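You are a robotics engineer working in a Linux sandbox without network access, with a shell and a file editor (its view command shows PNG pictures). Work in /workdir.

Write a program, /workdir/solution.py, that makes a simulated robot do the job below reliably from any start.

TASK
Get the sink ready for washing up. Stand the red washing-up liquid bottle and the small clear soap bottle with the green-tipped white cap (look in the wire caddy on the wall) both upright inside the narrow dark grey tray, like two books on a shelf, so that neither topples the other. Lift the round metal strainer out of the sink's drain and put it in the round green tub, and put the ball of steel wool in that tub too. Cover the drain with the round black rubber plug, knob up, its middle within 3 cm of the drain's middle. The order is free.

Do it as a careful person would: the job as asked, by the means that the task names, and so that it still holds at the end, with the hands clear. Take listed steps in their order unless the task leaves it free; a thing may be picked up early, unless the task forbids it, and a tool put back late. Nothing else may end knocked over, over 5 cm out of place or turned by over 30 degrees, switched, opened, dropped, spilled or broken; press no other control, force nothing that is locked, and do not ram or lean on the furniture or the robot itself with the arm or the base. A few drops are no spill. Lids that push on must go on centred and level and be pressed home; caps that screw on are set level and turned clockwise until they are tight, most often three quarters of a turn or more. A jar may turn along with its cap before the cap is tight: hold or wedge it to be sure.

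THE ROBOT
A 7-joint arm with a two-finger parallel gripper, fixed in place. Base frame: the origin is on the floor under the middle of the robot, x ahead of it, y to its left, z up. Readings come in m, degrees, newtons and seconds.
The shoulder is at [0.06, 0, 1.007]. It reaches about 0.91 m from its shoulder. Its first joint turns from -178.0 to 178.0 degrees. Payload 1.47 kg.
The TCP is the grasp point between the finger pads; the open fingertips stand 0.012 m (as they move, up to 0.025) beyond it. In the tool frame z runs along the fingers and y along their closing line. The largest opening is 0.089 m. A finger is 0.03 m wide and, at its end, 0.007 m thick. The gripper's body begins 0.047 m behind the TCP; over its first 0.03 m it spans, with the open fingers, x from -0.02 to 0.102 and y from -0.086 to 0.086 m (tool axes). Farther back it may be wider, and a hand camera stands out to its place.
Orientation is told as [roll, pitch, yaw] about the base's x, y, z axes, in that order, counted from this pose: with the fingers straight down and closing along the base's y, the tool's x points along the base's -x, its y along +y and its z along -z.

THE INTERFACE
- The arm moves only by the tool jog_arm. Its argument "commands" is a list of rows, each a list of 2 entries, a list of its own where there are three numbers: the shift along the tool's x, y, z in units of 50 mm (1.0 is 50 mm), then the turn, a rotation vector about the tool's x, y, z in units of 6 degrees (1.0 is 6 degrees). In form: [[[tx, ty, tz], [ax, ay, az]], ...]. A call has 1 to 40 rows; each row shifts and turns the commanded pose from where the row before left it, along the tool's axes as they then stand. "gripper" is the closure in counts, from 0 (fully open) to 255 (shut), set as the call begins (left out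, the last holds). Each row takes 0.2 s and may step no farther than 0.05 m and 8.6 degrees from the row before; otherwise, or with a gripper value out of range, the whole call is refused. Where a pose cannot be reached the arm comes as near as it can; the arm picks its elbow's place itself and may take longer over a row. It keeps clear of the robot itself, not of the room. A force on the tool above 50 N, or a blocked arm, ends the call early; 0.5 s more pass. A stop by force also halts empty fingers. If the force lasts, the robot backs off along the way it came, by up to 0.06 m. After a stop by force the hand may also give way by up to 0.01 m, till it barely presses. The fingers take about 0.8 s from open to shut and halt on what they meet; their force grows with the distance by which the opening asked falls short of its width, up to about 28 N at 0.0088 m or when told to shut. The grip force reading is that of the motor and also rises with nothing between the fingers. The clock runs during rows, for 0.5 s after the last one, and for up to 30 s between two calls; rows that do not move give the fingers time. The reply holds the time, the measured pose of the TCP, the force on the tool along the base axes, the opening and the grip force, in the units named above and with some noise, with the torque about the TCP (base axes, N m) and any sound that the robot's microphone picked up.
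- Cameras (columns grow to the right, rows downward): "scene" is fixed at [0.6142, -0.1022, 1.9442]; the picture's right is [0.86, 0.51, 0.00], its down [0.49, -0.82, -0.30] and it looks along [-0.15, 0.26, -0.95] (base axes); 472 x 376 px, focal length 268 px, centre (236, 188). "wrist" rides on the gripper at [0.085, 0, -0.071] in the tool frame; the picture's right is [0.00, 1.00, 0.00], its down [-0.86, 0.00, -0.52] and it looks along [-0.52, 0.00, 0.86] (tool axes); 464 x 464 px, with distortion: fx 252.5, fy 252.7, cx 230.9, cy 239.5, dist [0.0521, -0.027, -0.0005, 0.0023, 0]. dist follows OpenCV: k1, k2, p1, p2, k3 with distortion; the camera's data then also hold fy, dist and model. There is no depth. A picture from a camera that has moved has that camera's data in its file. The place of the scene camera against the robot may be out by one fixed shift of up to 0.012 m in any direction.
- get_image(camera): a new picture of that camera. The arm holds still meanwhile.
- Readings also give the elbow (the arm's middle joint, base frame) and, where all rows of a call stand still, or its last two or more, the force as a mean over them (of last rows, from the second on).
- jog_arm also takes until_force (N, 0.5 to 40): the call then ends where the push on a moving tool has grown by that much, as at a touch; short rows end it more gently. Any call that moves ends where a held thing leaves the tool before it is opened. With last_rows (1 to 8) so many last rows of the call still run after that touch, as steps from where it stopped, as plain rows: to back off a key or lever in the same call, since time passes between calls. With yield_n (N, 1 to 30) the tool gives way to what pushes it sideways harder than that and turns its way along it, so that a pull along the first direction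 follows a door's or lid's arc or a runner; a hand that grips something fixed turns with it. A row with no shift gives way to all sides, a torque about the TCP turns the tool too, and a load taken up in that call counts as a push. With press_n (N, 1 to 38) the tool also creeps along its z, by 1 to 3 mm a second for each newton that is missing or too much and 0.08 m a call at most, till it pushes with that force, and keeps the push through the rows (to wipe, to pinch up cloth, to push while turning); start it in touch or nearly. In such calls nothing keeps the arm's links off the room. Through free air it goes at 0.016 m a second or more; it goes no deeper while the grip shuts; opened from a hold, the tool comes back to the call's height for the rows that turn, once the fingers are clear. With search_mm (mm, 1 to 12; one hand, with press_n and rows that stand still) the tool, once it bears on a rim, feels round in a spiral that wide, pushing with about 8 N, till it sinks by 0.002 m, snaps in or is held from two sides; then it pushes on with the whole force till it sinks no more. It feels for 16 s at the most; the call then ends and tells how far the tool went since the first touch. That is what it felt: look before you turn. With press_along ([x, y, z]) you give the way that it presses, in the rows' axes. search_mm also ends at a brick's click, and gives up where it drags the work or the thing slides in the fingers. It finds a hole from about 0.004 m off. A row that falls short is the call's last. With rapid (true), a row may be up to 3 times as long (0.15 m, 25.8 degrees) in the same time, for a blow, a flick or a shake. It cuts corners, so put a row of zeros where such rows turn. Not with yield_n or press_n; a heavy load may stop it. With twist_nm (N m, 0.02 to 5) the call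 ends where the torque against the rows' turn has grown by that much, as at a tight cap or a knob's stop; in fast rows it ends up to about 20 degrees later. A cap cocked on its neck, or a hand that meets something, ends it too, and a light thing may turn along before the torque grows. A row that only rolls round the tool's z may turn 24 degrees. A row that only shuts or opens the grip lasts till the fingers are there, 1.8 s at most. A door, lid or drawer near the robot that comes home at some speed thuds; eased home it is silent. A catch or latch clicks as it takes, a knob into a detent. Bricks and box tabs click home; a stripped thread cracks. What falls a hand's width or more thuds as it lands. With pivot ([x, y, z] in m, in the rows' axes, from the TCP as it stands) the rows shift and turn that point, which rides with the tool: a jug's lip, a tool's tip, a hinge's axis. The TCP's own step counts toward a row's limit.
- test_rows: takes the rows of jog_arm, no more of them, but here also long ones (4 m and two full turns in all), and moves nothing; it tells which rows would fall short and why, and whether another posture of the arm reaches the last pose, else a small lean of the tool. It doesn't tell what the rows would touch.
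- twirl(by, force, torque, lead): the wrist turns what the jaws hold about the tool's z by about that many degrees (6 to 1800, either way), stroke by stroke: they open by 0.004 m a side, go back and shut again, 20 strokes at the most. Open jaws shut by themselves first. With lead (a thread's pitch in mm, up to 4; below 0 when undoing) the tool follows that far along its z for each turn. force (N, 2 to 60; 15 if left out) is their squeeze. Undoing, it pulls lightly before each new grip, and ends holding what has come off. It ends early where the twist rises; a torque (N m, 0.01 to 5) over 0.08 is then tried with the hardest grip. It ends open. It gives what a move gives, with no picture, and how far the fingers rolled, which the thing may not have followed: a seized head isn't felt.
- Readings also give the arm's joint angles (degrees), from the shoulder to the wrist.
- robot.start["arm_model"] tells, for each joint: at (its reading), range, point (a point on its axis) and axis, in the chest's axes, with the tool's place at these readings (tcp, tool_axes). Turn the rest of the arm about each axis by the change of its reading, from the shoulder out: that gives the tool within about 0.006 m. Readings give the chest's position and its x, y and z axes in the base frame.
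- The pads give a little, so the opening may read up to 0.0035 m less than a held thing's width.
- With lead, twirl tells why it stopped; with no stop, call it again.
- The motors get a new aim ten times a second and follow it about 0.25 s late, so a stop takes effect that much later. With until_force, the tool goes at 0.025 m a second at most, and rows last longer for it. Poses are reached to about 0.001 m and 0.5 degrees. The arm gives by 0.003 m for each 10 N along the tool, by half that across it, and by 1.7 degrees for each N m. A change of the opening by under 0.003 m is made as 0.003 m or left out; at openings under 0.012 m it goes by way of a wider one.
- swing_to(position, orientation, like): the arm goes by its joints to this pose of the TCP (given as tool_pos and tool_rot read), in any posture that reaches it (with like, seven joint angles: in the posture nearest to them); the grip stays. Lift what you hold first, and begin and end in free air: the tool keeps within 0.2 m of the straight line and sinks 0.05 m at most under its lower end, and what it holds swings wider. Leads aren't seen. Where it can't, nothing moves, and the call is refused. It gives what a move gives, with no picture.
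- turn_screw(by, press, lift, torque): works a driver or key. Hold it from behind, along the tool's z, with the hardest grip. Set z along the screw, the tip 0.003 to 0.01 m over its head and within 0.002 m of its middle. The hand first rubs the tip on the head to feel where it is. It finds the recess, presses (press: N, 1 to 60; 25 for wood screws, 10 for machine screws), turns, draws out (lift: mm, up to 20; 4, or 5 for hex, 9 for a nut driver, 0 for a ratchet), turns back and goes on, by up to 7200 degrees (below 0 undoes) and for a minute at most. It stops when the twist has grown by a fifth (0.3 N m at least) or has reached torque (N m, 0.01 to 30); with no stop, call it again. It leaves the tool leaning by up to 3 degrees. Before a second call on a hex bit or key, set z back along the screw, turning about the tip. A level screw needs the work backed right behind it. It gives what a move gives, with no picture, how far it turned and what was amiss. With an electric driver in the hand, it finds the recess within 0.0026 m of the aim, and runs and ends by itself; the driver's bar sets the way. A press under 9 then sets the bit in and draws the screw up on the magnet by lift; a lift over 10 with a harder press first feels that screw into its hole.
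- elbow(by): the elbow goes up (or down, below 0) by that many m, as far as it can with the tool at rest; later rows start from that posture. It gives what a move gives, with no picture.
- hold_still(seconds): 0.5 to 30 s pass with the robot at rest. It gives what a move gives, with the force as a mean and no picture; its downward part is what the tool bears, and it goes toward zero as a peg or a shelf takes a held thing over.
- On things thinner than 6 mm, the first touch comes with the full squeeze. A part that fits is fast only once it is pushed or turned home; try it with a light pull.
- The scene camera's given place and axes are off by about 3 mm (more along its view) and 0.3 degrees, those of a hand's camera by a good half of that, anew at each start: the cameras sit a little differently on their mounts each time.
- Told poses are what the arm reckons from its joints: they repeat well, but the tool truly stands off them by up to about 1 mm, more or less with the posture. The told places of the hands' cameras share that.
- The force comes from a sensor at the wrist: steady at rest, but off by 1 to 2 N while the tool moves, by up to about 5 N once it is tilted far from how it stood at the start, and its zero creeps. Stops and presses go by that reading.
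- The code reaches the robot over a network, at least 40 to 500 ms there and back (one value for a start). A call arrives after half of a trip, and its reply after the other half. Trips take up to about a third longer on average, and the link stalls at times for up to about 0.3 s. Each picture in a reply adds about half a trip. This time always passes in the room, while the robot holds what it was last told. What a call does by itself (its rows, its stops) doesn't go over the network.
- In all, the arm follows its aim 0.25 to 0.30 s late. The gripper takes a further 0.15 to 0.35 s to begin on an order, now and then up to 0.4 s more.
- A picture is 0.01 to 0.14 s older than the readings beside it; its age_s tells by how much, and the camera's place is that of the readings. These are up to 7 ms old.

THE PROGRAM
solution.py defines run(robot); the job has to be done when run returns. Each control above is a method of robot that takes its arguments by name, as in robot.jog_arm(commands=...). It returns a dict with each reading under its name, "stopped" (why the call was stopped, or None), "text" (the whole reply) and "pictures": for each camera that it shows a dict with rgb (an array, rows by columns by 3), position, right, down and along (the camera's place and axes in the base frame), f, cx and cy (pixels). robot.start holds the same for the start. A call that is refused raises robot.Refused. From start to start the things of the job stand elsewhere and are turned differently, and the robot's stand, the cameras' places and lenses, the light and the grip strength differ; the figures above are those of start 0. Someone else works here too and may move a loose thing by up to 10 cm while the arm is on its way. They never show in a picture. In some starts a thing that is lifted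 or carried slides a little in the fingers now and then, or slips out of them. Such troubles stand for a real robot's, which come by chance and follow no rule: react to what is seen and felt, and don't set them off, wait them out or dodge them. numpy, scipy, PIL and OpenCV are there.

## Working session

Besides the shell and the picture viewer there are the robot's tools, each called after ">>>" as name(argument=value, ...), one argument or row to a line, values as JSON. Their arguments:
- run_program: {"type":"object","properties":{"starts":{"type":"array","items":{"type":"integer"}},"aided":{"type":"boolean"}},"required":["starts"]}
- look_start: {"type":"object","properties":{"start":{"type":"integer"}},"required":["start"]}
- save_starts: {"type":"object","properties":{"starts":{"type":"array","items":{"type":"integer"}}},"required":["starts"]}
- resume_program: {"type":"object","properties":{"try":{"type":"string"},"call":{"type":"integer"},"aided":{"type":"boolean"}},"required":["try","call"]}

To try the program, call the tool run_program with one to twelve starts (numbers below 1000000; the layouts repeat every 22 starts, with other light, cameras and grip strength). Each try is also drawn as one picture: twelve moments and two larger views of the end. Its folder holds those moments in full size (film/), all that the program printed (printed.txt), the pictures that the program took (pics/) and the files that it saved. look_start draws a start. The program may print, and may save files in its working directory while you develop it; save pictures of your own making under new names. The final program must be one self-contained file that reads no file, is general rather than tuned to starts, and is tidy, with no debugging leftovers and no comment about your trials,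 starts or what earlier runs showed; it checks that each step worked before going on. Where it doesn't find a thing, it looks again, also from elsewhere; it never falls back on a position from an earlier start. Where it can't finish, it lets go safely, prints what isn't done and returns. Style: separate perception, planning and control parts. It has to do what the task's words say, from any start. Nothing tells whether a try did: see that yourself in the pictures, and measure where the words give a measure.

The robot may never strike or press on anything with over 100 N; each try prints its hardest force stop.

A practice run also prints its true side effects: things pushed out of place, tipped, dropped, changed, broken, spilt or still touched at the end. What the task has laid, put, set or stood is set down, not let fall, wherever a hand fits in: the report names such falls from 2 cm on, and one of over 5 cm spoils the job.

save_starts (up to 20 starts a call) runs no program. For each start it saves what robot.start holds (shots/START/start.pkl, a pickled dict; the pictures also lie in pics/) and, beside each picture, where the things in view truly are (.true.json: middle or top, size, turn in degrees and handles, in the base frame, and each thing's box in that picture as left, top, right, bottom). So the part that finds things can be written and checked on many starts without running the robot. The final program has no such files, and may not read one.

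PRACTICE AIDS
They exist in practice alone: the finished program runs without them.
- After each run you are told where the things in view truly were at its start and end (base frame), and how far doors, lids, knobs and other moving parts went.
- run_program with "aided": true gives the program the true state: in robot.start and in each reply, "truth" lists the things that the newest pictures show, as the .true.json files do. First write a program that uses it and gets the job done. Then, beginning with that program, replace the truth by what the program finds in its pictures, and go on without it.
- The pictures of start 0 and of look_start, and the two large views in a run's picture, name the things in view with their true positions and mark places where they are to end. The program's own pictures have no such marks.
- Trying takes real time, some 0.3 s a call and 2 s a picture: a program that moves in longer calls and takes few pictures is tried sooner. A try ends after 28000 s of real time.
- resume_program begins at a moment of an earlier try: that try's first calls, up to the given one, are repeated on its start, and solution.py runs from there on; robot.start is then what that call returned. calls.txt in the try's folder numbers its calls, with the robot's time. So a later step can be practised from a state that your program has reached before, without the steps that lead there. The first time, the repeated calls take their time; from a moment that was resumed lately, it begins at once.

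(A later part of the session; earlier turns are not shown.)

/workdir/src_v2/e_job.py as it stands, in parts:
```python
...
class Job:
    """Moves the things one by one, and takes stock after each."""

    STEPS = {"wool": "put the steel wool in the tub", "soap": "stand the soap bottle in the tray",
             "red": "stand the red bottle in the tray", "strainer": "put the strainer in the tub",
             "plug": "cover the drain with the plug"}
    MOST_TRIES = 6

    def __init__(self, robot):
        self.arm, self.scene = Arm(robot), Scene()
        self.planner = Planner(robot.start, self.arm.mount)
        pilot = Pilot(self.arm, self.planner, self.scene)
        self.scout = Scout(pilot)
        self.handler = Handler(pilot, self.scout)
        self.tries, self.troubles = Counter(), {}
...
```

```bash
cd /workdir; sed -n 72,140p runs/033_start73/calls.txt | awk '{printf "%s:%s:%s  ", $1,$2,substr($4,1,3)} /get_image/{print ""}'; ls runs/033_start73; cat runs/033_start73/pics/099_wrist.json | head -c 600; echo; grep -h "slipped" runs/0[12]*/log.txt | sort | awk '{print $(NF-1)}' | sort | uniq -c
```

```text
72:144.2:jog  73:146.0:swi  74:146.2:get  
75:147.4:jog  76:149.9:jog  77:150.2:get  
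78:152.7:jog  79:155.3:jog  80:158.1:jog  81:159.9:jog  82:162.7:jog  83:165.2:jog  84:165.5:get  
85:168.4:jog  86:169.9:swi  87:170.2:get  
88:173.4:jog  89:175.5:swi  90:175.8:get  
91:177.9:jog  92:180.4:jog  93:180.6:get  
94:183.1:jog  95:185.7:jog  96:188.7:jog  97:190.7:jog  98:191.6:jog  99:194.4:jog  100:196.8:jog  101:197.1:get  
102:199.9:jog  103:201.5:swi  104:201.9:get  
105:204.9:jog  106:207.0:swi  107:207.3:get  
108:209.4:jog  109:211.8:jog  110:212.1:get  
111:214.6:jog  112:217.2:jog  113:220.1:jog  114:222.1:jog  115:224.4:jog  116:227.2:jog  117:229.6:jog  118:229.9:get  
119:233.0:jog  120:234.8:swi  121:235.1:get  
122:238.1:jog  123:239.6:swi  124:239.8:get  
125:241.1:jog  126:243.5:jog  127:243.7:get  
128:246.2:jog  129:248.9:jog  130:251.7:jog  131:253.7:jog  132:255.6:jog  133:257.4:jog  134:259.4:swi  135:259.6:get  
136:261.3:swi  137:262.5:swi  138:262.8:get  
139:264.0:jog  140:265.2:jog  calls.txt
film
film.png
pics
printed.txt
solution.py
{"position": [0.2937, -0.5619, 1.1747], "right": [-0.9751, -0.2219, -0.0007], "down": [-0.2208, 0.9698, 0.104], "along": [-0.0224, 0.1016, -0.9945], "f": 252.5, "cx": 230.9, "cy": 239.5, "fy": 252.7, "dist": [0.0521, -0.027, -0.0005, 0.0023, 0], "model": "radial", "age_s": 0.028}
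     15 plug
     18 red
     21 soap
     11 strainer
     10 wool
```

```bash
cd /workdir; for f in $(grep -l "red slipped" runs/0*/log.txt); do echo == $f; grep -v "find\|pic " $f | grep -B4 -A2 "red slipped" | cut -c1-200 | head -9; done 2>/dev/null | head -90
```

```text
== runs/008_start10/log.txt
  62.8 lowered True -0.5 mm
  67.1 placed soap cpu 0.6
  83.2    jog_arm [0.2926, -0.42, 1.0375] w 0.0304 F [0.2, -0.2, -0.2]  
  85.3    jog_arm [0.2926, -0.4197, 1.0675] w 0.0 F [0.1, -0.3, -0.3]  stopped in row 6: the held thing left the tool; the commanded pose is now the measured one
  85.3 SETBACK in pick the red slipped
  86.3    swing_to [0.2926, -0.4197, 1.0671] w 0.0 F [0.2, -0.1, -0.3]  the held thing left the tool; the commanded pose is now the measured one
  93.5    REFUSED swing_to it found no way there; nothing moved
== runs/010_start11/log.txt
 172.7 grasp red az -40 lean 25 err 0.9 -3.9 0.5 yaw -2.3
 180.5    jog_arm [0.3464, -0.4934, 1.0361] w 0.0305 F [0.0, -0.4, -0.2]  
 182.4 picked red cpu 0.5
 184.2    swing_to [0.3914, -0.3937, 1.1503] w 0.0 F [-0.2, 0.0, 0.3]  the held thing left the tool; the commanded pose is now the measured one
 184.2 SETBACK in line_up the red slipped
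 184.2 SETBACK in place the red slipped
 186.9    REST red [0.43, -0.406, 0.921] tilt 21
 189.2 FREED
== runs/010_start7/log.txt
 103.7 grasp red az -77 lean 25 err 1.3 1.7 0.5 yaw -2.1
 111.5    jog_arm [0.2815, -0.5167, 1.0372] w 0.0302 F [0.6, 0.6, 0.2]  
 113.5 picked red cpu 0.5
 115.3    swing_to [0.4113, -0.4774, 1.1687] w 0.0 F [4.5, 3.8, -0.3]  the held thing left the tool; the commanded pose is now the measured one
 115.3 SETBACK in line_up the red slipped
 115.3 SETBACK in place the red slipped
 118.2    REST red [0.358, -0.51, 0.921] tilt 0
 120.5 FREED
== runs/011_start10/log.txt
  77.3 order red wool strainer plug 1 cpu 2.1
  90.4 grasp red az -91 lean 25 err 0.1 0.2 0.5 yaw -1.3
  97.1    jog_arm [0.2918, -0.419, 1.037] w 0.0304 F [0.4, -0.2, -0.1]  
  99.4    jog_arm [0.2923, -0.4189, 1.0846] w 0.0059 F [0.2, -0.2, -0.2]  stopped in row 9: the held thing left the tool; the commanded pose is now the measured one
  99.4 SETBACK in pick the red slipped
 101.8    REST red [0.292, -0.422, 0.921] tilt 0
 104.0 FREED
== runs/012_start23/log.txt
 139.8 order red strainer plug 1 cpu 0.0
 148.7 grasp red az -89 lean 25 err 0.6 -2.5 0.5 yaw 5.9
 157.2    jog_arm [0.359, -0.5044, 1.0371] w 0.03 F [-0.3, 0.3, -0.2]  
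 159.2    jog_arm [0.3586, -0.5046, 1.0724] w 0.0 F [-0.1, 0.9, -0.1]  stopped in row 7: the held thing left the tool; the commanded pose is now the measured one
 159.2 SETBACK in pick the red slipped
 162.0    REST red [0.359, -0.506, 0.921] tilt 0
 164.4 FREED
== runs/018_start4/log.txt
 148.2    jog_arm [0.3283, -0.4835, 1.0366] w 0.03 F [0.9, -0.1, 0.7]  
 152.8 picked red cpu 0.5
 154.7 DROP red [-0.183 -0.506  1.137]
 159.3    jog_arm [0.4208, -0.4598, 1.1383] w 0.0 F [0.3, 0.4, 0.2]  
 159.3 SETBACK in line_up the red slipped
 159.3 SETBACK in place the red slipped
 162.5    REST red [0.321, -0.367, 0.845] tilt 90
 169.6 order red strainer plug 1 cpu 0.0
== runs/018_start5/log.txt
 105.7    jog_arm [0.2885, -0.4744, 1.037] w 0.0304 F [0.1, 0.2, 0.3]  
 110.2 picked red cpu 0.5
 112.6 DROP red [-0.203 -0.576  1.151]
 117.8    jog_arm [0.3532, -0.4798, 1.1513] w 0.0 F [0.1, 0.3, 0.2]  
 117.8 SETBACK in line_up the red slipped
 117.8 SETBACK in place the red slipped
 120.4    REST red [0.274, -0.382, 0.845] tilt 90
 127.4 order wool red strainer plug 1 cpu 1.9
== runs/018_start6/log.txt
  99.9    jog_arm [0.3027, -0.5339, 1.0368] w 0.0304 F [0.6, 0.5, 0.5]  
 104.4 picked red cpu 0.5
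 108.2 DROP red [-0.038 -0.509  1.153]
 113.2    jog_arm [0.5135, -0.51, 1.1532] w 0.0 F [0.9, 0.3, 1.1]  
 113.2 SETBACK in line_up the red slipped
 113.2 SETBACK in place the red slipped
 115.9    REST red [0.534, -0.527, 0.925] tilt 0
 123.5 order wool strainer plug 1 cpu 0.0
== runs/018_start8/log.txt
 193.4    jog_arm [0.4896, -0.0476, 1.0366] w 0.0299 F [-0.2, 0.2, 0.0]  
 198.1 picked red cpu 0.5
 202.5 DROP red [-0.15  -0.541  1.155]
 207.7    jog_arm [0.5609, 0.0716, 1.1547] w 0.0 F [-0.1, -0.2, 0.4]  
 207.7 SETBACK in line_up the red slipped
 207.7 SETBACK in place the red slipped
 210.2    REST red [0.563, 0.076, 0.921] tilt 0
 218.1 order red strainer plug 1 cpu 0.0
== runs/020_start18/log.txt
  93.9 grasp red az -79 lean 25 err -0.8 -0.7 0.5 yaw 0.9
 101.3    jog_arm [0.2559, -0.5355, 1.037] w 0.0303 F [-0.2, 0.2, 0.1]  
 105.7 picked red cpu 0.6
 107.4    swing_to [0.368, -0.3109, 1.1574] w 0.0 F [0.1, 0.7, -0.1]  the held thing left the tool; the commanded pose is now the measured one
 107.4 SETBACK in line_up the red slipped
 107.4 SETBACK in place the red slipped
 110.0    REST red [0.25, -0.281, 0.846] tilt 92
 116.2 order wool red strainer plug 1 cpu 2.1
== runs/021_start26/log.txt
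 163.8 order red strainer plug 1 cpu 0.0
 171.5 grasp red az -91 lean 25 err 2.1 0.3 0.5 yaw 1.6
```

```bash
cd /workdir; sed -i 's/    MOST_TRIES = 6/    MOST_TRIES = 10/' src/e_job.py; ./build.sh; diff -r src src_v2; md5sum solution.py; tail -5 solution.py
```

```text
diff -r src/e_job.py src_v2/e_job.py
302c302
<     MOST_TRIES = 10
---
>     MOST_TRIES = 6
f700b9a1a4a9f710cd2aaa9758d7923f  solution.py
            print(f"Not done: {self.STEPS[name]} ({self.troubles.get(name, 'not seen in its place')}).")


def run(robot):
    Job(robot).run()
```

>>> run_program(
  starts=[1076,2077,3078,4079,5080,6081,7082,8083,9084,10085,11086,12087],
)

```text
start 1076: the program ran to its end; ended at 308 s after 164 calls; force stops 0; side effects: none; picture: runs/035_start1076/film.png
truly, at the start (base frame, m): washing-up liquid bottle middle [0.324, -0.496, 0.921], turned -12.0 degrees; door tray top [0.483, -0.351, 0.824], turned -101.0 degrees; dish soap bottle middle [0.745, 0.15, 0.995], turned -90.0 degrees; drain strainer middle [0.547, 0.097, 0.629], turned -90.0 degrees; small plastic tub middle [0.322, -0.642, 0.852], turned -10.0 degrees; steel scourer middle [0.5, -0.56, 0.835], turned -90.0 degrees; sink plug middle [0.286, -0.293, 0.835], turned -15.0 degrees; plug hole top [0.547, 0.097, 0.654], turned -90.0 degrees; rubber band middle [0.666, -0.07, 1.026]; rubber band middle [0.669, -0.067, 1.025]; mixer lever middle [0.7, -0.04, 1.071], turned to -0.0 degrees (shut 0.0, open 24.0); rubber band middle [0.674, -0.063, 1.025]; rubber band middle [0.677, -0.06, 1.025]; rubber band middle [0.68, -0.057, 1.025]; rubber band middle [0.683, -0.055, 1.024]; rubber band end middle [0.629, -0.134, 0.985]
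truly, at the end (base frame, m): washing-up liquid bottle middle [0.474, -0.398, 0.925], turned 82.0 degrees; door tray top [0.483, -0.351, 0.824], turned -101.0 degrees; dish soap bottle middle [0.493, -0.303, 0.875], turned -99.0 degrees; drain strainer middle [0.314, -0.634, 0.854], turned -152.0 degrees; small plastic tub middle [0.322, -0.651, 0.852], turned -10.0 degrees; steel scourer middle [0.332, -0.688, 0.839], turned 81.0 degrees; sink plug middle [0.551, 0.096, 0.669], turned 66.0 degrees; plug hole top [0.547, 0.097, 0.654], turned -90.0 degrees; cap of the red washing-up liquid bottle middle [0.473, -0.398, 1.022], turned 82.0 degrees; soap bottle cap middle [0.493, -0.303, 0.932], turned -99.0 degrees; storage tray middle [0.483, -0.351, 0.861], turned -101.0 degrees; swivel spout middle [0.626, -0.107, 0.958], turned to 41.0 degrees (shut 41.0, open 0.0); wire utensil holder middle [0.672, -0.372, 0.935], turned -90.0 degrees; microfibre towel middle [0.73, -0.177, 1.189], its own corners [[0.743, -0.121, 1.033], [0.744, -0.23, 1.072], [0.718, -0.218, 1.079], [0.717, -0.147, 1.063]], 6% lying open; mixer lever middle [0.7, -0.04, 1.071], turned to -0.0 degrees (shut 0.0, open 24.0); cutting board middle [0.778, -0.4, 0.949], turned -90.0 degrees
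truly, parts that move: mixer lever turns from 0 (shut) to 24 (open) degrees: -0 at the start, -0 to -0 on the way, -0 at the end; swivel spout turns from 41 (shut) to 0 (open) degrees: 41 at the start, 41 to 41 on the way, 41 at the end; filter tap knob turns from 0 (shut) to 90 (open) degrees: -0 at the start, -0 to -0 on the way, -0 at the end; hot-cold swing of the mixer lever turns from 41 (shut) to -41 (open) degrees: 41 at the start, 41 to 41 on the way, 41 at the end

start 2077: the program ran to its end; ended at 259 s after 150 calls; force stops 0; side effects: none; picture: runs/035_start2077/film.png
truly, at the start (base frame, m): washing-up liquid bottle middle [0.261, -0.403, 0.921], turned -37.0 degrees; door tray top [0.522, -0.324, 0.824], turned 105.0 degrees; dish soap bottle middle [0.745, 0.2, 0.995], turned -90.0 degrees; drain strainer middle [0.547, 0.147, 0.629], turned -90.0 degrees; small plastic tub middle [0.329, -0.623, 0.852], turned -96.0 degrees; steel scourer middle [0.5, -0.51, 0.835], turned -90.0 degrees; sink plug middle [0.318, -0.225, 0.836], turned -5.0 degrees; plug hole top [0.547, 0.147, 0.654], turned -90.0 degrees; cap of the red washing-up liquid bottle middle [0.261, -0.403, 1.018], turned -37.0 degrees; microfibre towel middle [0.73, -0.127, 1.189], its own corners [[0.743, -0.071, 1.033], [0.744, -0.18, 1.072], [0.718, -0.168, 1.079], [0.717, -0.097, 1.063]], 6% lying open; rubber band end middle [0.629, -0.084, 0.985]
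truly, at the end (base frame, m): washing-up liquid bottle middle [0.534, -0.366, 0.925], turned -77.0 degrees; door tray top [0.522, -0.324, 0.824], turned 105.0 degrees; dish soap bottle middle [0.512, -0.275, 0.875], turned -82.0 degrees; drain strainer middle [0.32, -0.615, 0.852], turned -159.0 degrees; small plastic tub middle [0.331, -0.629, 0.852], turned -94.0 degrees; steel scourer middle [0.35, -0.663, 0.839], turned -167.0 degrees; sink plug middle [0.551, 0.149, 0.669], turned 45.0 degrees; plug hole top [0.547, 0.147, 0.654], turned -90.0 degrees; cap of the red washing-up liquid bottle middle [0.534, -0.366, 1.022], turned -77.0 degrees; soap bottle cap middle [0.512, -0.275, 0.932], turned -82.0 degrees; storage tray middle [0.522, -0.324, 0.861], turned 105.0 degrees; wire utensil holder middle [0.672, -0.322, 0.935], turned -90.0 degrees; swivel spout middle [0.626, -0.057, 0.958], turned to 41.0 degrees (shut 41.0, open 0.0); microfibre towel middle [0.73, -0.127, 1.189], its own corners [[0.743, -0.071, 1.033], [0.744, -0.18, 1.072], [0.718, -0.168, 1.079], [0.717, -0.097, 1.063]], 6% lying open; cutting board middle [0.778, -0.35, 0.949], turned -90.0 degrees; mixer lever middle [0.7, 0.01, 1.071], turned to -0.0 degrees (shut 0.0, open 24.0)
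truly, parts that move: hot-cold swing of the mixer lever turns from 41 (shut) to -41 (open) degrees: 41 at the start, 41 to 41 on the way, 41 at the end; mixer lever turns from 0 (shut) to 24 (open) degrees: -0 at the start, -0 to -0 on the way, -0 at the end; swivel spout turns from 41 (shut) to 0 (open) degrees: 41 at the start, 41 to 41 on the way, 41 at the end

start 3078: the program ran to its end; ended at 262 s after 154 calls; force stops 0; side effects: none; picture: runs/035_start3078/film.png
truly, at the start (base frame, m): washing-up liquid bottle middle [0.324, -0.496, 0.921], turned -12.0 degrees; door tray top [0.483, -0.351, 0.824], turned -101.0 degrees; dish soap bottle middle [0.745, 0.15, 0.995], turned -90.0 degrees; drain strainer middle [0.547, 0.097, 0.629], turned -90.0 degrees; small plastic tub middle [0.322, -0.642, 0.852], turned -10.0 degrees; steel scourer middle [0.5, -0.56, 0.835], turned -90.0 degrees; sink plug middle [0.286, -0.293, 0.835], turned -15.0 degrees; plug hole top [0.547, 0.097, 0.654], turned -90.0 degrees; dish brush middle [0.706, 0.239, 1.222], turned -90.0 degrees; mixer lever middle [0.7, -0.04, 1.071], turned to -0.0 degrees (shut 0.0, open 24.0); rubber band middle [0.666, -0.07, 1.026]; rubber band middle [0.669, -0.067, 1.025]; rubber band middle [0.674, -0.063, 1.025]; rubber band middle [0.677, -0.06, 1.025]; rubber band middle [0.68, -0.057, 1.025]; hot-cold swing of the mixer lever middle [0.71, -0.031, 1.051], turned to 41.0 degrees (shut 41.0, open -41.0)
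truly, at the end (base frame, m): washing-up liquid bottle middle [0.472, -0.399, 0.925], turned 86.0 degrees; door tray top [0.483, -0.351, 0.824], turned -101.0 degrees; dish soap bottle middle [0.493, -0.301, 0.875], turned -99.0 degrees; drain strainer middle [0.317, -0.634, 0.852], turned -166.0 degrees; small plastic tub middle [0.322, -0.642, 0.852], turned -10.0 degrees; steel scourer middle [0.331, -0.672, 0.839], turned -44.0 degrees; sink plug middle [0.55, 0.095, 0.669], turned 88.0 degrees; plug hole top [0.547, 0.097, 0.654], turned -90.0 degrees; cap of the red washing-up liquid bottle middle [0.472, -0.399, 1.022], turned 86.0 degrees; soap bottle cap middle [0.493, -0.301, 0.932], turned -99.0 degrees; storage tray middle [0.483, -0.351, 0.861], turned -101.0 degrees; swivel spout middle [0.626, -0.107, 0.958], turned to 41.0 degrees (shut 41.0, open 0.0); wire utensil holder middle [0.672, -0.372, 0.935], turned -90.0 degrees; microfibre towel middle [0.73, -0.177, 1.189], its own corners [[0.743, -0.121, 1.033], [0.744, -0.23, 1.072], [0.718, -0.218, 1.079], [0.717, -0.147, 1.063]], 6% lying open; mixer lever middle [0.7, -0.04, 1.071], turned to -0.0 degrees (shut 0.0, open 24.0); cutting board middle [0.778, -0.4, 0.949], turned -90.0 degrees
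truly, parts that move: mixer lever turns from 0 (shut) to 24 (open) degrees: -0 at the start, -0 to -0 on the way, -0 at the end; hot-cold swing of the mixer lever turns from 41 (shut) to -41 (open) degrees: 41 at the start, 41 to 41 on the way, 41 at the end; swivel spout turns from 41 (shut) to 0 (open) degrees: 41 at the start, 41 to 41 on the way, 41 at the end; filter tap knob turns from 0 (shut) to 90 (open) degrees: -0 at the start, -0 to -0 on the way, -0 at the end

start 4079: the program ran to its end; ended at 301 s after 150 calls; force stops 0; side effects: none; picture: runs/035_start4079/film.png
truly, at the start (base frame, m): washing-up liquid bottle middle [0.261, -0.403, 0.921], turned -37.0 degrees; door tray top [0.522, -0.324, 0.824], turned 105.0 degrees; dish soap bottle middle [0.745, 0.2, 0.995], turned -90.0 degrees; drain strainer middle [0.547, 0.147, 0.629], turned -90.0 degrees; small plastic tub middle [0.329, -0.623, 0.852], turned -96.0 degrees; steel scourer middle [0.5, -0.51, 0.835], turned -90.0 degrees; sink plug middle [0.318, -0.225, 0.836], turned -5.0 degrees; plug hole top [0.547, 0.147, 0.654], turned -90.0 degrees; cap of the red washing-up liquid bottle middle [0.261, -0.403, 1.018], turned -37.0 degrees; microfibre towel middle [0.73, -0.127, 1.189], its own corners [[0.743, -0.071, 1.033], [0.744, -0.18, 1.072], [0.718, -0.168, 1.079], [0.717, -0.097, 1.063]], 6% lying open; rubber band end middle [0.629, -0.084, 0.985]; swivel spout middle [0.626, -0.057, 0.958], turned to 41.0 degrees (shut 41.0, open 0.0); storage tray middle [0.522, -0.324, 0.861], turned 105.0 degrees
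truly, at the end (base frame, m): washing-up liquid bottle middle [0.533, -0.367, 0.925], turned -74.0 degrees; door tray top [0.522, -0.324, 0.824], turned 105.0 degrees; dish soap bottle middle [0.509, -0.276, 0.875], turned -77.0 degrees; drain strainer middle [0.322, -0.617, 0.851], turned -141.0 degrees; small plastic tub middle [0.329, -0.624, 0.852], turned -96.0 degrees; steel scourer middle [0.35, -0.653, 0.839], turned -175.0 degrees; sink plug middle [0.549, 0.148, 0.669], turned 52.0 degrees; plug hole top [0.547, 0.147, 0.654], turned -90.0 degrees; cap of the red washing-up liquid bottle middle [0.533, -0.367, 1.022], turned -74.0 degrees; soap bottle cap middle [0.509, -0.276, 0.932], turned -77.0 degrees; storage tray middle [0.522, -0.324, 0.861], turned 105.0 degrees; wire utensil holder middle [0.672, -0.322, 0.935], turned -90.0 degrees; swivel spout middle [0.626, -0.057, 0.958], turned to 41.0 degrees (shut 41.0, open 0.0); microfibre towel middle [0.73, -0.127, 1.189], its own corners [[0.743, -0.071, 1.033], [0.744, -0.18, 1.072], [0.718, -0.168, 1.079], [0.717, -0.097, 1.063]], 6% lying open; cutting board middle [0.778, -0.35, 0.949], turned -90.0 degrees; mixer lever middle [0.7, 0.01, 1.071], turned to -0.0 degrees (shut 0.0, open 24.0)
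truly, parts that move: swivel spout turns from 41 (shut) to 0 (open) degrees: 41 at the start, 41 to 41 on the way, 41 at the end; mixer lever turns from 0 (shut) to 24 (open) degrees: -0 at the start, -0 to -0 on the way, -0 at the end; hot-cold swing of the mixer lever turns from 41 (shut) to -41 (open) degrees: 41 at the start, 41 to 41 on the way, 41 at the end

start 5080: the program ran to its end; ended at 308 s after 147 calls; force stops 0; side effects: none; picture: runs/035_start5080/film.png
truly, at the start (base frame, m): washing-up liquid bottle middle [0.324, -0.496, 0.921], turned -12.0 degrees; door tray top [0.483, -0.351, 0.824], turned -101.0 degrees; dish soap bottle middle [0.745, 0.15, 0.995], turned -90.0 degrees; drain strainer middle [0.547, 0.097, 0.629], turned -90.0 degrees; small plastic tub middle [0.322, -0.642, 0.852], turned -10.0 degrees; steel scourer middle [0.5, -0.56, 0.835], turned -90.0 degrees; sink plug middle [0.286, -0.293, 0.835], turned -15.0 degrees; plug hole top [0.547, 0.097, 0.654], turned -90.0 degrees; cap of the red washing-up liquid bottle middle [0.324, -0.496, 1.018], turned -12.0 degrees; rubber band end middle [0.629, -0.134, 0.985]; swivel spout middle [0.626, -0.107, 0.958], turned to 41.0 degrees (shut 41.0, open 0.0); storage tray middle [0.483, -0.351, 0.861], turned -101.0 degrees; rubber band middle [0.666, -0.07, 1.026]; rubber band middle [0.669, -0.067, 1.025]; rubber band middle [0.674, -0.063, 1.025]; rubber band middle [0.677, -0.06, 1.025]
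truly, at the end (base frame, m): washing-up liquid bottle middle [0.473, -0.391, 0.925], turned 77.0 degrees; door tray top [0.483, -0.351, 0.824], turned -101.0 degrees; dish soap bottle middle [0.492, -0.302, 0.875], turned -107.0 degrees; drain strainer middle [0.314, -0.637, 0.851], turned -145.0 degrees; small plastic tub middle [0.322, -0.643, 0.852], turned -9.0 degrees; steel scourer middle [0.337, -0.675, 0.839], turned -38.0 degrees; sink plug middle [0.55, 0.099, 0.669], turned 64.0 degrees; plug hole top [0.547, 0.097, 0.654], turned -90.0 degrees; cap of the red washing-up liquid bottle middle [0.473, -0.391, 1.022], turned 77.0 degrees; soap bottle cap middle [0.492, -0.302, 0.932], turned -107.0 degrees; storage tray middle [0.483, -0.351, 0.861], turned -101.0 degrees; swivel spout middle [0.626, -0.107, 0.958], turned to 41.0 degrees (shut 41.0, open 0.0); wire utensil holder middle [0.672, -0.372, 0.935], turned -90.0 degrees; rubber band middle [0.666, -0.07, 1.026]; rubber band middle [0.669, -0.067, 1.025]; microfibre towel middle [0.73, -0.177, 1.189], its own corners [[0.743, -0.121, 1.033], [0.744, -0.23, 1.072], [0.718, -0.218, 1.079], [0.717, -0.147, 1.063]], 6% lying open
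truly, parts that move: swivel spout turns from 41 (shut) to 0 (open) degrees: 41 at the start, 41 to 41 on the way, 41 at the end; filter tap knob turns from 0 (shut) to 90 (open) degrees: -0 at the start, -0 to -0 on the way, -0 at the end; mixer lever turns from 0 (shut) to 24 (open) degrees: -0 at the start, -0 to -0 on the way, -0 at the end; hot-cold swing of the mixer lever turns from 41 (shut) to -41 (open) degrees: 41 at the start, 41 to 41 on the way, 41 at the end

start 6081: the program ran to its end; ended at 280 s after 151 calls; force stops 0; side effects: none; picture: runs/035_start6081/film.png
truly, at the start (base frame, m): washing-up liquid bottle middle [0.261, -0.403, 0.921], turned -37.0 degrees; door tray top [0.522, -0.324, 0.824], turned 105.0 degrees; dish soap bottle middle [0.745, 0.2, 0.995], turned -90.0 degrees; drain strainer middle [0.547, 0.147, 0.629], turned -90.0 degrees; small plastic tub middle [0.329, -0.623, 0.852], turned -96.0 degrees; steel scourer middle [0.5, -0.51, 0.835], turned -90.0 degrees; sink plug middle [0.318, -0.225, 0.836], turned -5.0 degrees; plug hole top [0.547, 0.147, 0.654], turned -90.0 degrees; cap of the red washing-up liquid bottle middle [0.261, -0.403, 1.018], turned -37.0 degrees; storage tray middle [0.522, -0.324, 0.861], turned 105.0 degrees; microfibre towel middle [0.73, -0.127, 1.189], its own corners [[0.743, -0.071, 1.033], [0.744, -0.18, 1.072], [0.718, -0.168, 1.079], [0.717, -0.097, 1.063]], 6% lying open; wire utensil holder middle [0.672, -0.322, 0.935], turned -90.0 degrees; swivel spout middle [0.626, -0.057, 0.958], turned to 41.0 degrees (shut 41.0, open 0.0); rubber band middle [0.666, -0.02, 1.026]; rubber band middle [0.669, -0.017, 1.025]; rubber band middle [0.674, -0.013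, 1.025]
truly, at the end (base frame, m): washing-up liquid bottle middle [0.533, -0.364, 0.925], turned -80.0 degrees; door tray top [0.522, -0.324, 0.824], turned 105.0 degrees; dish soap bottle middle [0.508, -0.274, 0.875], turned -68.0 degrees; drain strainer middle [0.313, -0.606, 0.853], turned -143.0 degrees; small plastic tub middle [0.328, -0.622, 0.852], turned -96.0 degrees; steel scourer middle [0.344, -0.657, 0.839], turned -173.0 degrees; sink plug middle [0.549, 0.152, 0.669], turned 53.0 degrees; plug hole top [0.547, 0.147, 0.654], turned -90.0 degrees; cap of the red washing-up liquid bottle middle [0.533, -0.364, 1.022], turned -80.0 degrees; soap bottle cap middle [0.508, -0.274, 0.932], turned -68.0 degrees; storage tray middle [0.522, -0.324, 0.861], turned 105.0 degrees; wire utensil holder middle [0.672, -0.322, 0.935], turned -90.0 degrees; swivel spout middle [0.626, -0.057, 0.958], turned to 41.0 degrees (shut 41.0, open 0.0); microfibre towel middle [0.73, -0.127, 1.189], its own corners [[0.743, -0.071, 1.033], [0.744, -0.18, 1.072], [0.718, -0.168, 1.079], [0.717, -0.097, 1.063]], 6% lying open; rubber band middle [0.674, -0.013, 1.025]; cutting board middle [0.778, -0.35, 0.949], turned -90.0 degrees
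truly, parts that move: swivel spout turns from 41 (shut) to 0 (open) degrees: 41 at the start, 41 to 41 on the way, 41 at the end; mixer lever turns from 0 (shut) to 24 (open) degrees: -0 at the start, -0 to -0 on the way, -0 at the end; hot-cold swing of the mixer lever turns from 41 (shut) to -41 (open) degrees: 41 at the start, 41 to 41 on the way, 41 at the end; filter tap knob turns from 0 (shut) to 90 (open) degrees: -0 at the start, -0 to -0 on the way, -0 at the end

start 7082: the program ran to its end; ended at 254 s after 148 calls; force stops 0; side effects: none; picture: runs/035_start7082/film.png
truly, at the start (base frame, m): washing-up liquid bottle middle [0.324, -0.496, 0.921], turned -12.0 degrees; door tray top [0.483, -0.351, 0.824], turned -101.0 degrees; dish soap bottle middle [0.745, 0.15, 0.995], turned -90.0 degrees; drain strainer middle [0.547, 0.097, 0.629], turned -90.0 degrees; small plastic tub middle [0.322, -0.642, 0.852], turned -10.0 degrees; steel scourer middle [0.5, -0.56, 0.835], turned -90.0 degrees; sink plug middle [0.286, -0.293, 0.835], turned -15.0 degrees; plug hole top [0.547, 0.097, 0.654], turned -90.0 degrees; rubber band middle [0.666, -0.07, 1.026]; rubber band middle [0.669, -0.067, 1.025]; mixer lever middle [0.7, -0.04, 1.071], turned to -0.0 degrees (shut 0.0, open 24.0); rubber band middle [0.674, -0.063, 1.025]; rubber band middle [0.677, -0.06, 1.025]; rubber band end middle [0.629, -0.134, 0.985]; rubber band middle [0.68, -0.057, 1.025]; microfibre towel middle [0.73, -0.177, 1.189], its own corners [[0.743, -0.121, 1.033], [0.744, -0.23, 1.072], [0.718, -0.218, 1.079], [0.717, -0.147, 1.063]], 6% lying open
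truly, at the end (base frame, m): washing-up liquid bottle middle [0.49, -0.309, 0.925], turned 84.0 degrees; door tray top [0.483, -0.351, 0.824], turned -101.0 degrees; dish soap bottle middle [0.474, -0.399, 0.875], turned -107.0 degrees; drain strainer middle [0.316, -0.636, 0.85], turned -143.0 degrees; small plastic tub middle [0.322, -0.643, 0.852], turned -9.0 degrees; steel scourer middle [0.339, -0.677, 0.839], turned -42.0 degrees; sink plug middle [0.549, 0.098, 0.669], turned 49.0 degrees; plug hole top [0.547, 0.097, 0.654], turned -90.0 degrees; cap of the red washing-up liquid bottle middle [0.49, -0.309, 1.022], turned 84.0 degrees; soap bottle cap middle [0.474, -0.399, 0.932], turned -107.0 degrees; storage tray middle [0.483, -0.351, 0.861], turned -101.0 degrees; swivel spout middle [0.626, -0.107, 0.958], turned to 41.0 degrees (shut 41.0, open 0.0); wire utensil holder middle [0.672, -0.372, 0.935], turned -90.0 degrees; microfibre towel middle [0.73, -0.177, 1.189], its own corners [[0.743, -0.121, 1.033], [0.744, -0.23, 1.072], [0.718, -0.218, 1.079], [0.717, -0.147, 1.063]], 6% lying open; mixer lever middle [0.7, -0.04, 1.071], turned to -0.0 degrees (shut 0.0, open 24.0); cutting board middle [0.778, -0.4, 0.949], turned -90.0 degrees
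truly, parts that move: mixer lever turns from 0 (shut) to 24 (open) degrees: -0 at the start, -0 to -0 on the way, -0 at the end; swivel spout turns from 41 (shut) to 0 (open) degrees: 41 at the start, 41 to 41 on the way, 41 at the end; filter tap knob turns from 0 (shut) to 90 (open) degrees: -0 at the start, -0 to -0 on the way, -0 at the end; hot-cold swing of the mixer lever turns from 41 (shut) to -41 (open) degrees: 41 at the start, 41 to 41 on the way, 41 at the end

start 8083: the program ran to its end; ended at 293 s after 166 calls; force stops 0; side effects: none; picture: runs/035_start8083/film.png
truly, at the start (base frame, m): washing-up liquid bottle middle [0.261, -0.403, 0.921], turned -37.0 degrees; door tray top [0.522, -0.324, 0.824], turned 105.0 degrees; dish soap bottle middle [0.745, 0.2, 0.995], turned -90.0 degrees; drain strainer middle [0.547, 0.147, 0.629], turned -90.0 degrees; small plastic tub middle [0.329, -0.623, 0.852], turned -96.0 degrees; steel scourer middle [0.5, -0.51, 0.835], turned -90.0 degrees; sink plug middle [0.318, -0.225, 0.836], turned -5.0 degrees; plug hole top [0.547, 0.147, 0.654], turned -90.0 degrees; rubber band end middle [0.629, -0.084, 0.985]; rubber band middle [0.666, -0.02, 1.026]; rubber band middle [0.669, -0.017, 1.025]; rubber band middle [0.674, -0.013, 1.025]; swivel spout middle [0.626, -0.057, 0.958], turned to 41.0 degrees (shut 41.0, open 0.0); rubber band middle [0.677, -0.01, 1.025]; rubber band middle [0.68, -0.007, 1.025]; mixer lever middle [0.7, 0.01, 1.071], turned to -0.0 degrees (shut 0.0, open 24.0)
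truly, at the end (base frame, m): washing-up liquid bottle middle [0.534, -0.363, 0.925], turned -72.0 degrees; door tray top [0.522, -0.324, 0.824], turned 105.0 degrees; dish soap bottle middle [0.509, -0.276, 0.875], turned -76.0 degrees; drain strainer middle [0.315, -0.615, 0.854], turned -139.0 degrees; small plastic tub middle [0.327, -0.629, 0.852], turned -96.0 degrees; steel scourer middle [0.34, -0.668, 0.845], turned 126.0 degrees; sink plug middle [0.549, 0.149, 0.669], turned 53.0 degrees; plug hole top [0.547, 0.147, 0.654], turned -90.0 degrees; cap of the red washing-up liquid bottle middle [0.534, -0.363, 1.022], turned -72.0 degrees; soap bottle cap middle [0.509, -0.276, 0.932], turned -76.0 degrees; storage tray middle [0.522, -0.324, 0.861], turned 105.0 degrees; wire utensil holder middle [0.672, -0.322, 0.935], turned -90.0 degrees; swivel spout middle [0.626, -0.057, 0.958], turned to 41.0 degrees (shut 41.0, open 0.0); microfibre towel middle [0.73, -0.127, 1.189], its own corners [[0.743, -0.071, 1.033], [0.744, -0.18, 1.072], [0.718, -0.168, 1.079], [0.717, -0.097, 1.063]], 6% lying open; cutting board middle [0.778, -0.35, 0.949], turned -90.0 degrees; mixer lever middle [0.7, 0.01, 1.071], turned to -0.0 degrees (shut 0.0, open 24.0)
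truly, parts that move: swivel spout turns from 41 (shut) to 0 (open) degrees: 41 at the start, 41 to 41 on the way, 41 at the end; mixer lever turns from 0 (shut) to 24 (open) degrees: -0 at the start, -0 to -0 on the way, -0 at the end; filter tap knob turns from 0 (shut) to 90 (open) degrees: -0 at the start, -0 to -0 on the way, -0 at the end; hot-cold swing of the mixer lever turns from 41 (shut) to -41 (open) degrees: 41 at the start, 41 to 41 on the way, 41 at the end

start 9084: the program ran to its end; ended at 277 s after 147 calls; force stops 0; side effects: none; picture: runs/035_start9084/film.png
truly, at the start (base frame, m): washing-up liquid bottle middle [0.324, -0.496, 0.921], turned -12.0 degrees; door tray top [0.483, -0.351, 0.824], turned -101.0 degrees; dish soap bottle middle [0.745, 0.15, 0.995], turned -90.0 degrees; drain strainer middle [0.547, 0.097, 0.629], turned -90.0 degrees; small plastic tub middle [0.322, -0.642, 0.852], turned -10.0 degrees; steel scourer middle [0.5, -0.56, 0.835], turned -90.0 degrees; sink plug middle [0.286, -0.293, 0.835], turned -15.0 degrees; plug hole top [0.547, 0.097, 0.654], turned -90.0 degrees; rubber band middle [0.666, -0.07, 1.026]; rubber band middle [0.669, -0.067, 1.025]; mixer lever middle [0.7, -0.04, 1.071], turned to -0.0 degrees (shut 0.0, open 24.0); rubber band middle [0.674, -0.063, 1.025]; rubber band middle [0.677, -0.06, 1.025]; rubber band middle [0.68, -0.057, 1.025]; rubber band middle [0.683, -0.055, 1.024]; dish brush middle [0.706, 0.239, 1.222], turned -90.0 degrees
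truly, at the end (base frame, m): washing-up liquid bottle middle [0.473, -0.393, 0.925], turned 80.0 degrees; door tray top [0.483, -0.351, 0.824], turned -101.0 degrees; dish soap bottle middle [0.492, -0.303, 0.875], turned -103.0 degrees; drain strainer middle [0.318, -0.634, 0.851], turned -156.0 degrees; small plastic tub middle [0.322, -0.642, 0.852], turned -10.0 degrees; steel scourer middle [0.336, -0.673, 0.839], turned -47.0 degrees; sink plug middle [0.549, 0.098, 0.669], turned 6.0 degrees; plug hole top [0.547, 0.097, 0.654], turned -90.0 degrees; cap of the red washing-up liquid bottle middle [0.473, -0.393, 1.022], turned 80.0 degrees; soap bottle cap middle [0.492, -0.303, 0.932], turned -103.0 degrees; storage tray middle [0.483, -0.351, 0.861], turned -101.0 degrees; swivel spout middle [0.626, -0.107, 0.958], turned to 41.0 degrees (shut 41.0, open 0.0); wire utensil holder middle [0.672, -0.372, 0.935], turned -90.0 degrees; microfibre towel middle [0.73, -0.177, 1.189], its own corners [[0.743, -0.121, 1.033], [0.744, -0.23, 1.072], [0.718, -0.218, 1.079], [0.717, -0.147, 1.063]], 6% lying open; rubber band middle [0.674, -0.063, 1.025]; rubber band middle [0.683, -0.055, 1.024]
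truly, parts that move: mixer lever turns from 0 (shut) to 24 (open) degrees: -0 at the start, -0 to -0 on the way, -0 at the end; swivel spout turns from 41 (shut) to 0 (open) degrees: 41 at the start, 41 to 41 on the way, 41 at the end; filter tap knob turns from 0 (shut) to 90 (open) degrees: -0 at the start, -0 to -0 on the way, -0 at the end; hot-cold swing of the mixer lever turns from 41 (shut) to -41 (open) degrees: 41 at the start, 41 to 41 on the way, 41 at the end

start 10085: the program ran to its end; ended at 303 s after 150 calls; force stops 0; side effects: none; picture: runs/035_start10085/film.png
truly, at the start (base frame, m): washing-up liquid bottle middle [0.261, -0.403, 0.921], turned -37.0 degrees; door tray top [0.522, -0.324, 0.824], turned 105.0 degrees; dish soap bottle middle [0.745, 0.2, 0.995], turned -90.0 degrees; drain strainer middle [0.547, 0.147, 0.629], turned -90.0 degrees; small plastic tub middle [0.329, -0.623, 0.852], turned -96.0 degrees; steel scourer middle [0.5, -0.51, 0.835], turned -90.0 degrees; sink plug middle [0.318, -0.225, 0.836], turned -5.0 degrees; plug hole top [0.547, 0.147, 0.654], turned -90.0 degrees; rubber band end middle [0.629, -0.084, 0.985]; rubber band middle [0.666, -0.02, 1.026]; rubber band middle [0.669, -0.017, 1.025]; swivel spout middle [0.626, -0.057, 0.958], turned to 41.0 degrees (shut 41.0, open 0.0); rubber band middle [0.674, -0.013, 1.025]; rubber band middle [0.677, -0.01, 1.025]; rubber band middle [0.68, -0.007, 1.025]; rubber band middle [0.683, -0.005, 1.024]
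truly, at the end (base frame, m): washing-up liquid bottle middle [0.533, -0.367, 0.925], turned -70.0 degrees; door tray top [0.522, -0.324, 0.824], turned 105.0 degrees; dish soap bottle middle [0.51, -0.278, 0.875], turned -73.0 degrees; drain strainer middle [0.321, -0.618, 0.851], turned -149.0 degrees; small plastic tub middle [0.329, -0.624, 0.852], turned -96.0 degrees; steel scourer middle [0.345, -0.657, 0.839], turned -179.0 degrees; sink plug middle [0.549, 0.147, 0.669], turned 52.0 degrees; plug hole top [0.547, 0.147, 0.654], turned -90.0 degrees; cap of the red washing-up liquid bottle middle [0.533, -0.367, 1.022], turned -70.0 degrees; soap bottle cap middle [0.51, -0.278, 0.932], turned -73.0 degrees; storage tray middle [0.522, -0.324, 0.861], turned 105.0 degrees; wire utensil holder middle [0.672, -0.322, 0.935], turned -90.0 degrees; swivel spout middle [0.626, -0.057, 0.958], turned to 41.0 degrees (shut 41.0, open 0.0); microfibre towel middle [0.73, -0.127, 1.189], its own corners [[0.743, -0.071, 1.033], [0.744, -0.18, 1.072], [0.718, -0.168, 1.079], [0.717, -0.097, 1.063]], 6% lying open; cutting board middle [0.778, -0.35, 0.949], turned -90.0 degrees; mixer lever middle [0.7, 0.01, 1.071], turned to -0.0 degrees (shut 0.0, open 24.0)
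truly, parts that move: swivel spout turns from 41 (shut) to 0 (open) degrees: 41 at the start, 41 to 41 on the way, 41 at the end; filter tap knob turns from 0 (shut) to 90 (open) degrees: -0 at the start, -0 to -0 on the way, -0 at the end; mixer lever turns from 0 (shut) to 24 (open) degrees: -0 at the start, -0 to -0 on the way, -0 at the end; hot-cold swing of the mixer lever turns from 41 (shut) to -41 (open) degrees: 41 at the start, 41 to 41 on the way, 41 at the end

start 11086: the program ran to its end; ended at 323 s after 149 calls; force stops 0; side effects: none; picture: runs/035_start11086/film.png
truly, at the start (base frame, m): washing-up liquid bottle middle [0.324, -0.496, 0.921], turned -12.0 degrees; door tray top [0.483, -0.351, 0.824], turned -101.0 degrees; dish soap bottle middle [0.745, 0.15, 0.995], turned -90.0 degrees; drain strainer middle [0.547, 0.097, 0.629], turned -90.0 degrees; small plastic tub middle [0.322, -0.642, 0.852], turned -10.0 degrees; steel scourer middle [0.5, -0.56, 0.835], turned -90.0 degrees; sink plug middle [0.286, -0.293, 0.835], turned -15.0 degrees; plug hole top [0.547, 0.097, 0.654], turned -90.0 degrees; rubber band middle [0.666, -0.07, 1.026]; rubber band end middle [0.629, -0.134, 0.985]; rubber band middle [0.669, -0.067, 1.025]; rubber band middle [0.674, -0.063, 1.025]; rubber band middle [0.677, -0.06, 1.025]; swivel spout middle [0.626, -0.107, 0.958], turned to 41.0 degrees (shut 41.0, open 0.0); rubber band middle [0.68, -0.057, 1.025]; mixer lever middle [0.7, -0.04, 1.071], turned to -0.0 degrees (shut 0.0, open 24.0)
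truly, at the end (base frame, m): washing-up liquid bottle middle [0.474, -0.394, 0.925], turned 82.0 degrees; door tray top [0.483, -0.351, 0.824], turned -101.0 degrees; dish soap bottle middle [0.491, -0.303, 0.875], turned -103.0 degrees; drain strainer middle [0.312, -0.633, 0.848], turned -139.0 degrees; small plastic tub middle [0.322, -0.642, 0.852], turned -9.0 degrees; steel scourer middle [0.34, -0.676, 0.839], turned -40.0 degrees; sink plug middle [0.552, 0.097, 0.669], turned 51.0 degrees; plug hole top [0.547, 0.097, 0.654], turned -90.0 degrees; cap of the red washing-up liquid bottle middle [0.474, -0.394, 1.022], turned 82.0 degrees; soap bottle cap middle [0.491, -0.303, 0.932], turned -103.0 degrees; storage tray middle [0.483, -0.351, 0.861], turned -101.0 degrees; swivel spout middle [0.626, -0.107, 0.958], turned to 41.0 degrees (shut 41.0, open 0.0); wire utensil holder middle [0.672, -0.372, 0.935], turned -90.0 degrees; microfibre towel middle [0.73, -0.177, 1.189], its own corners [[0.743, -0.121, 1.033], [0.744, -0.23, 1.072], [0.718, -0.218, 1.079], [0.717, -0.147, 1.063]], 6% lying open; mixer lever middle [0.7, -0.04, 1.071], turned to -0.0 degrees (shut 0.0, open 24.0); cutting board middle [0.778, -0.4, 0.949], turned -90.0 degrees
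truly, parts that move: swivel spout turns from 41 (shut) to 0 (open) degrees: 41 at the start, 41 to 41 on the way, 41 at the end; mixer lever turns from 0 (shut) to 24 (open) degrees: -0 at the start, -0 to -0 on the way, -0 at the end; filter tap knob turns from 0 (shut) to 90 (open) degrees: -0 at the start, -0 to -0 on the way, -0 at the end; hot-cold swing of the mixer lever turns from 41 (shut) to -41 (open) degrees: 41 at the start, 41 to 41 on the way, 41 at the end

start 12087: the program ran to its end; ended at 262 s after 149 calls; force stops 0; side effects: none; picture: runs/035_start12087/film.png
truly, at the start (base frame, m): washing-up liquid bottle middle [0.261, -0.403, 0.921], turned -37.0 degrees; door tray top [0.522, -0.324, 0.824], turned 105.0 degrees; dish soap bottle middle [0.745, 0.2, 0.995], turned -90.0 degrees; drain strainer middle [0.547, 0.147, 0.629], turned -90.0 degrees; small plastic tub middle [0.329, -0.623, 0.852], turned -96.0 degrees; steel scourer middle [0.5, -0.51, 0.835], turned -90.0 degrees; sink plug middle [0.318, -0.225, 0.836], turned -5.0 degrees; plug hole top [0.547, 0.147, 0.654], turned -90.0 degrees; rubber band middle [0.666, -0.02, 1.026]; rubber band end middle [0.629, -0.084, 0.985]; rubber band middle [0.669, -0.017, 1.025]; rubber band middle [0.674, -0.013, 1.025]; rubber band middle [0.677, -0.01, 1.025]; rubber band middle [0.68, -0.007, 1.025]; mixer lever middle [0.7, 0.01, 1.071], turned to -0.0 degrees (shut 0.0, open 24.0); swivel spout middle [0.626, -0.057, 0.958], turned to 41.0 degrees (shut 41.0, open 0.0)
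truly, at the end (base frame, m): washing-up liquid bottle middle [0.536, -0.365, 0.925], turned -72.0 degrees; door tray top [0.522, -0.324, 0.824], turned 105.0 degrees; dish soap bottle middle [0.508, -0.276, 0.875], turned -76.0 degrees; drain strainer middle [0.32, -0.614, 0.855], turned -140.0 degrees; small plastic tub middle [0.331, -0.628, 0.852], turned -97.0 degrees; steel scourer middle [0.349, -0.661, 0.839], turned -177.0 degrees; sink plug middle [0.551, 0.148, 0.669], turned 53.0 degrees; plug hole top [0.547, 0.147, 0.654], turned -90.0 degrees; cap of the red washing-up liquid bottle middle [0.536, -0.365, 1.022], turned -72.0 degrees; soap bottle cap middle [0.508, -0.276, 0.932], turned -76.0 degrees; storage tray middle [0.522, -0.324, 0.861], turned 105.0 degrees; wire utensil holder middle [0.672, -0.322, 0.935], turned -90.0 degrees; swivel spout middle [0.626, -0.057, 0.958], turned to 41.0 degrees (shut 41.0, open 0.0); microfibre towel middle [0.73, -0.127, 1.189], its own corners [[0.743, -0.071, 1.033], [0.744, -0.18, 1.072], [0.718, -0.168, 1.079], [0.717, -0.097, 1.063]], 6% lying open; rubber band middle [0.666, -0.02, 1.026]; rubber band middle [0.669, -0.017, 1.025]
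truly, parts that move: mixer lever turns from 0 (shut) to 24 (open) degrees: -0 at the start, -0 to -0 on the way, -0 at the end; swivel spout turns from 41 (shut) to 0 (open) degrees: 41 at the start, 41 to 41 on the way, 41 at the end; hot-cold swing of the mixer lever turns from 41 (shut) to -41 (open) degrees: 41 at the start, 41 to 41 on the way, 41 at the end; top drawer of the right unit slides from 0 (shut) to 455 (open) mm: 0 at the start, 0 to 0 on the way, 0 at the end; second drawer of the right unit slides from 0 (shut) to 455 (open) mm: 0 at the start, 0 to 0 on the way, 0 at the end; filter tap knob turns from 0 (shut) to 90 (open) degrees: -0 at the start, -0 to -0 on the way, -0 at the end
```

```bash
cd /workdir && md5sum solution.py && wc -l solution.py && ls runs | tail -20 && cat runs/035_*/printed.txt | head -40
```

```text
f700b9a1a4a9f710cd2aaa9758d7923f  solution.py
1920 solution.py
033_start69
033_start70
033_start71
033_start72
033_start73
033_start74
033_start75
034_start73
035_start10085
035_start1076
035_start11086
035_start12087
035_start2077
035_start3078
035_start4079
035_start5080
035_start6081
035_start7082
035_start8083
035_start9084
```

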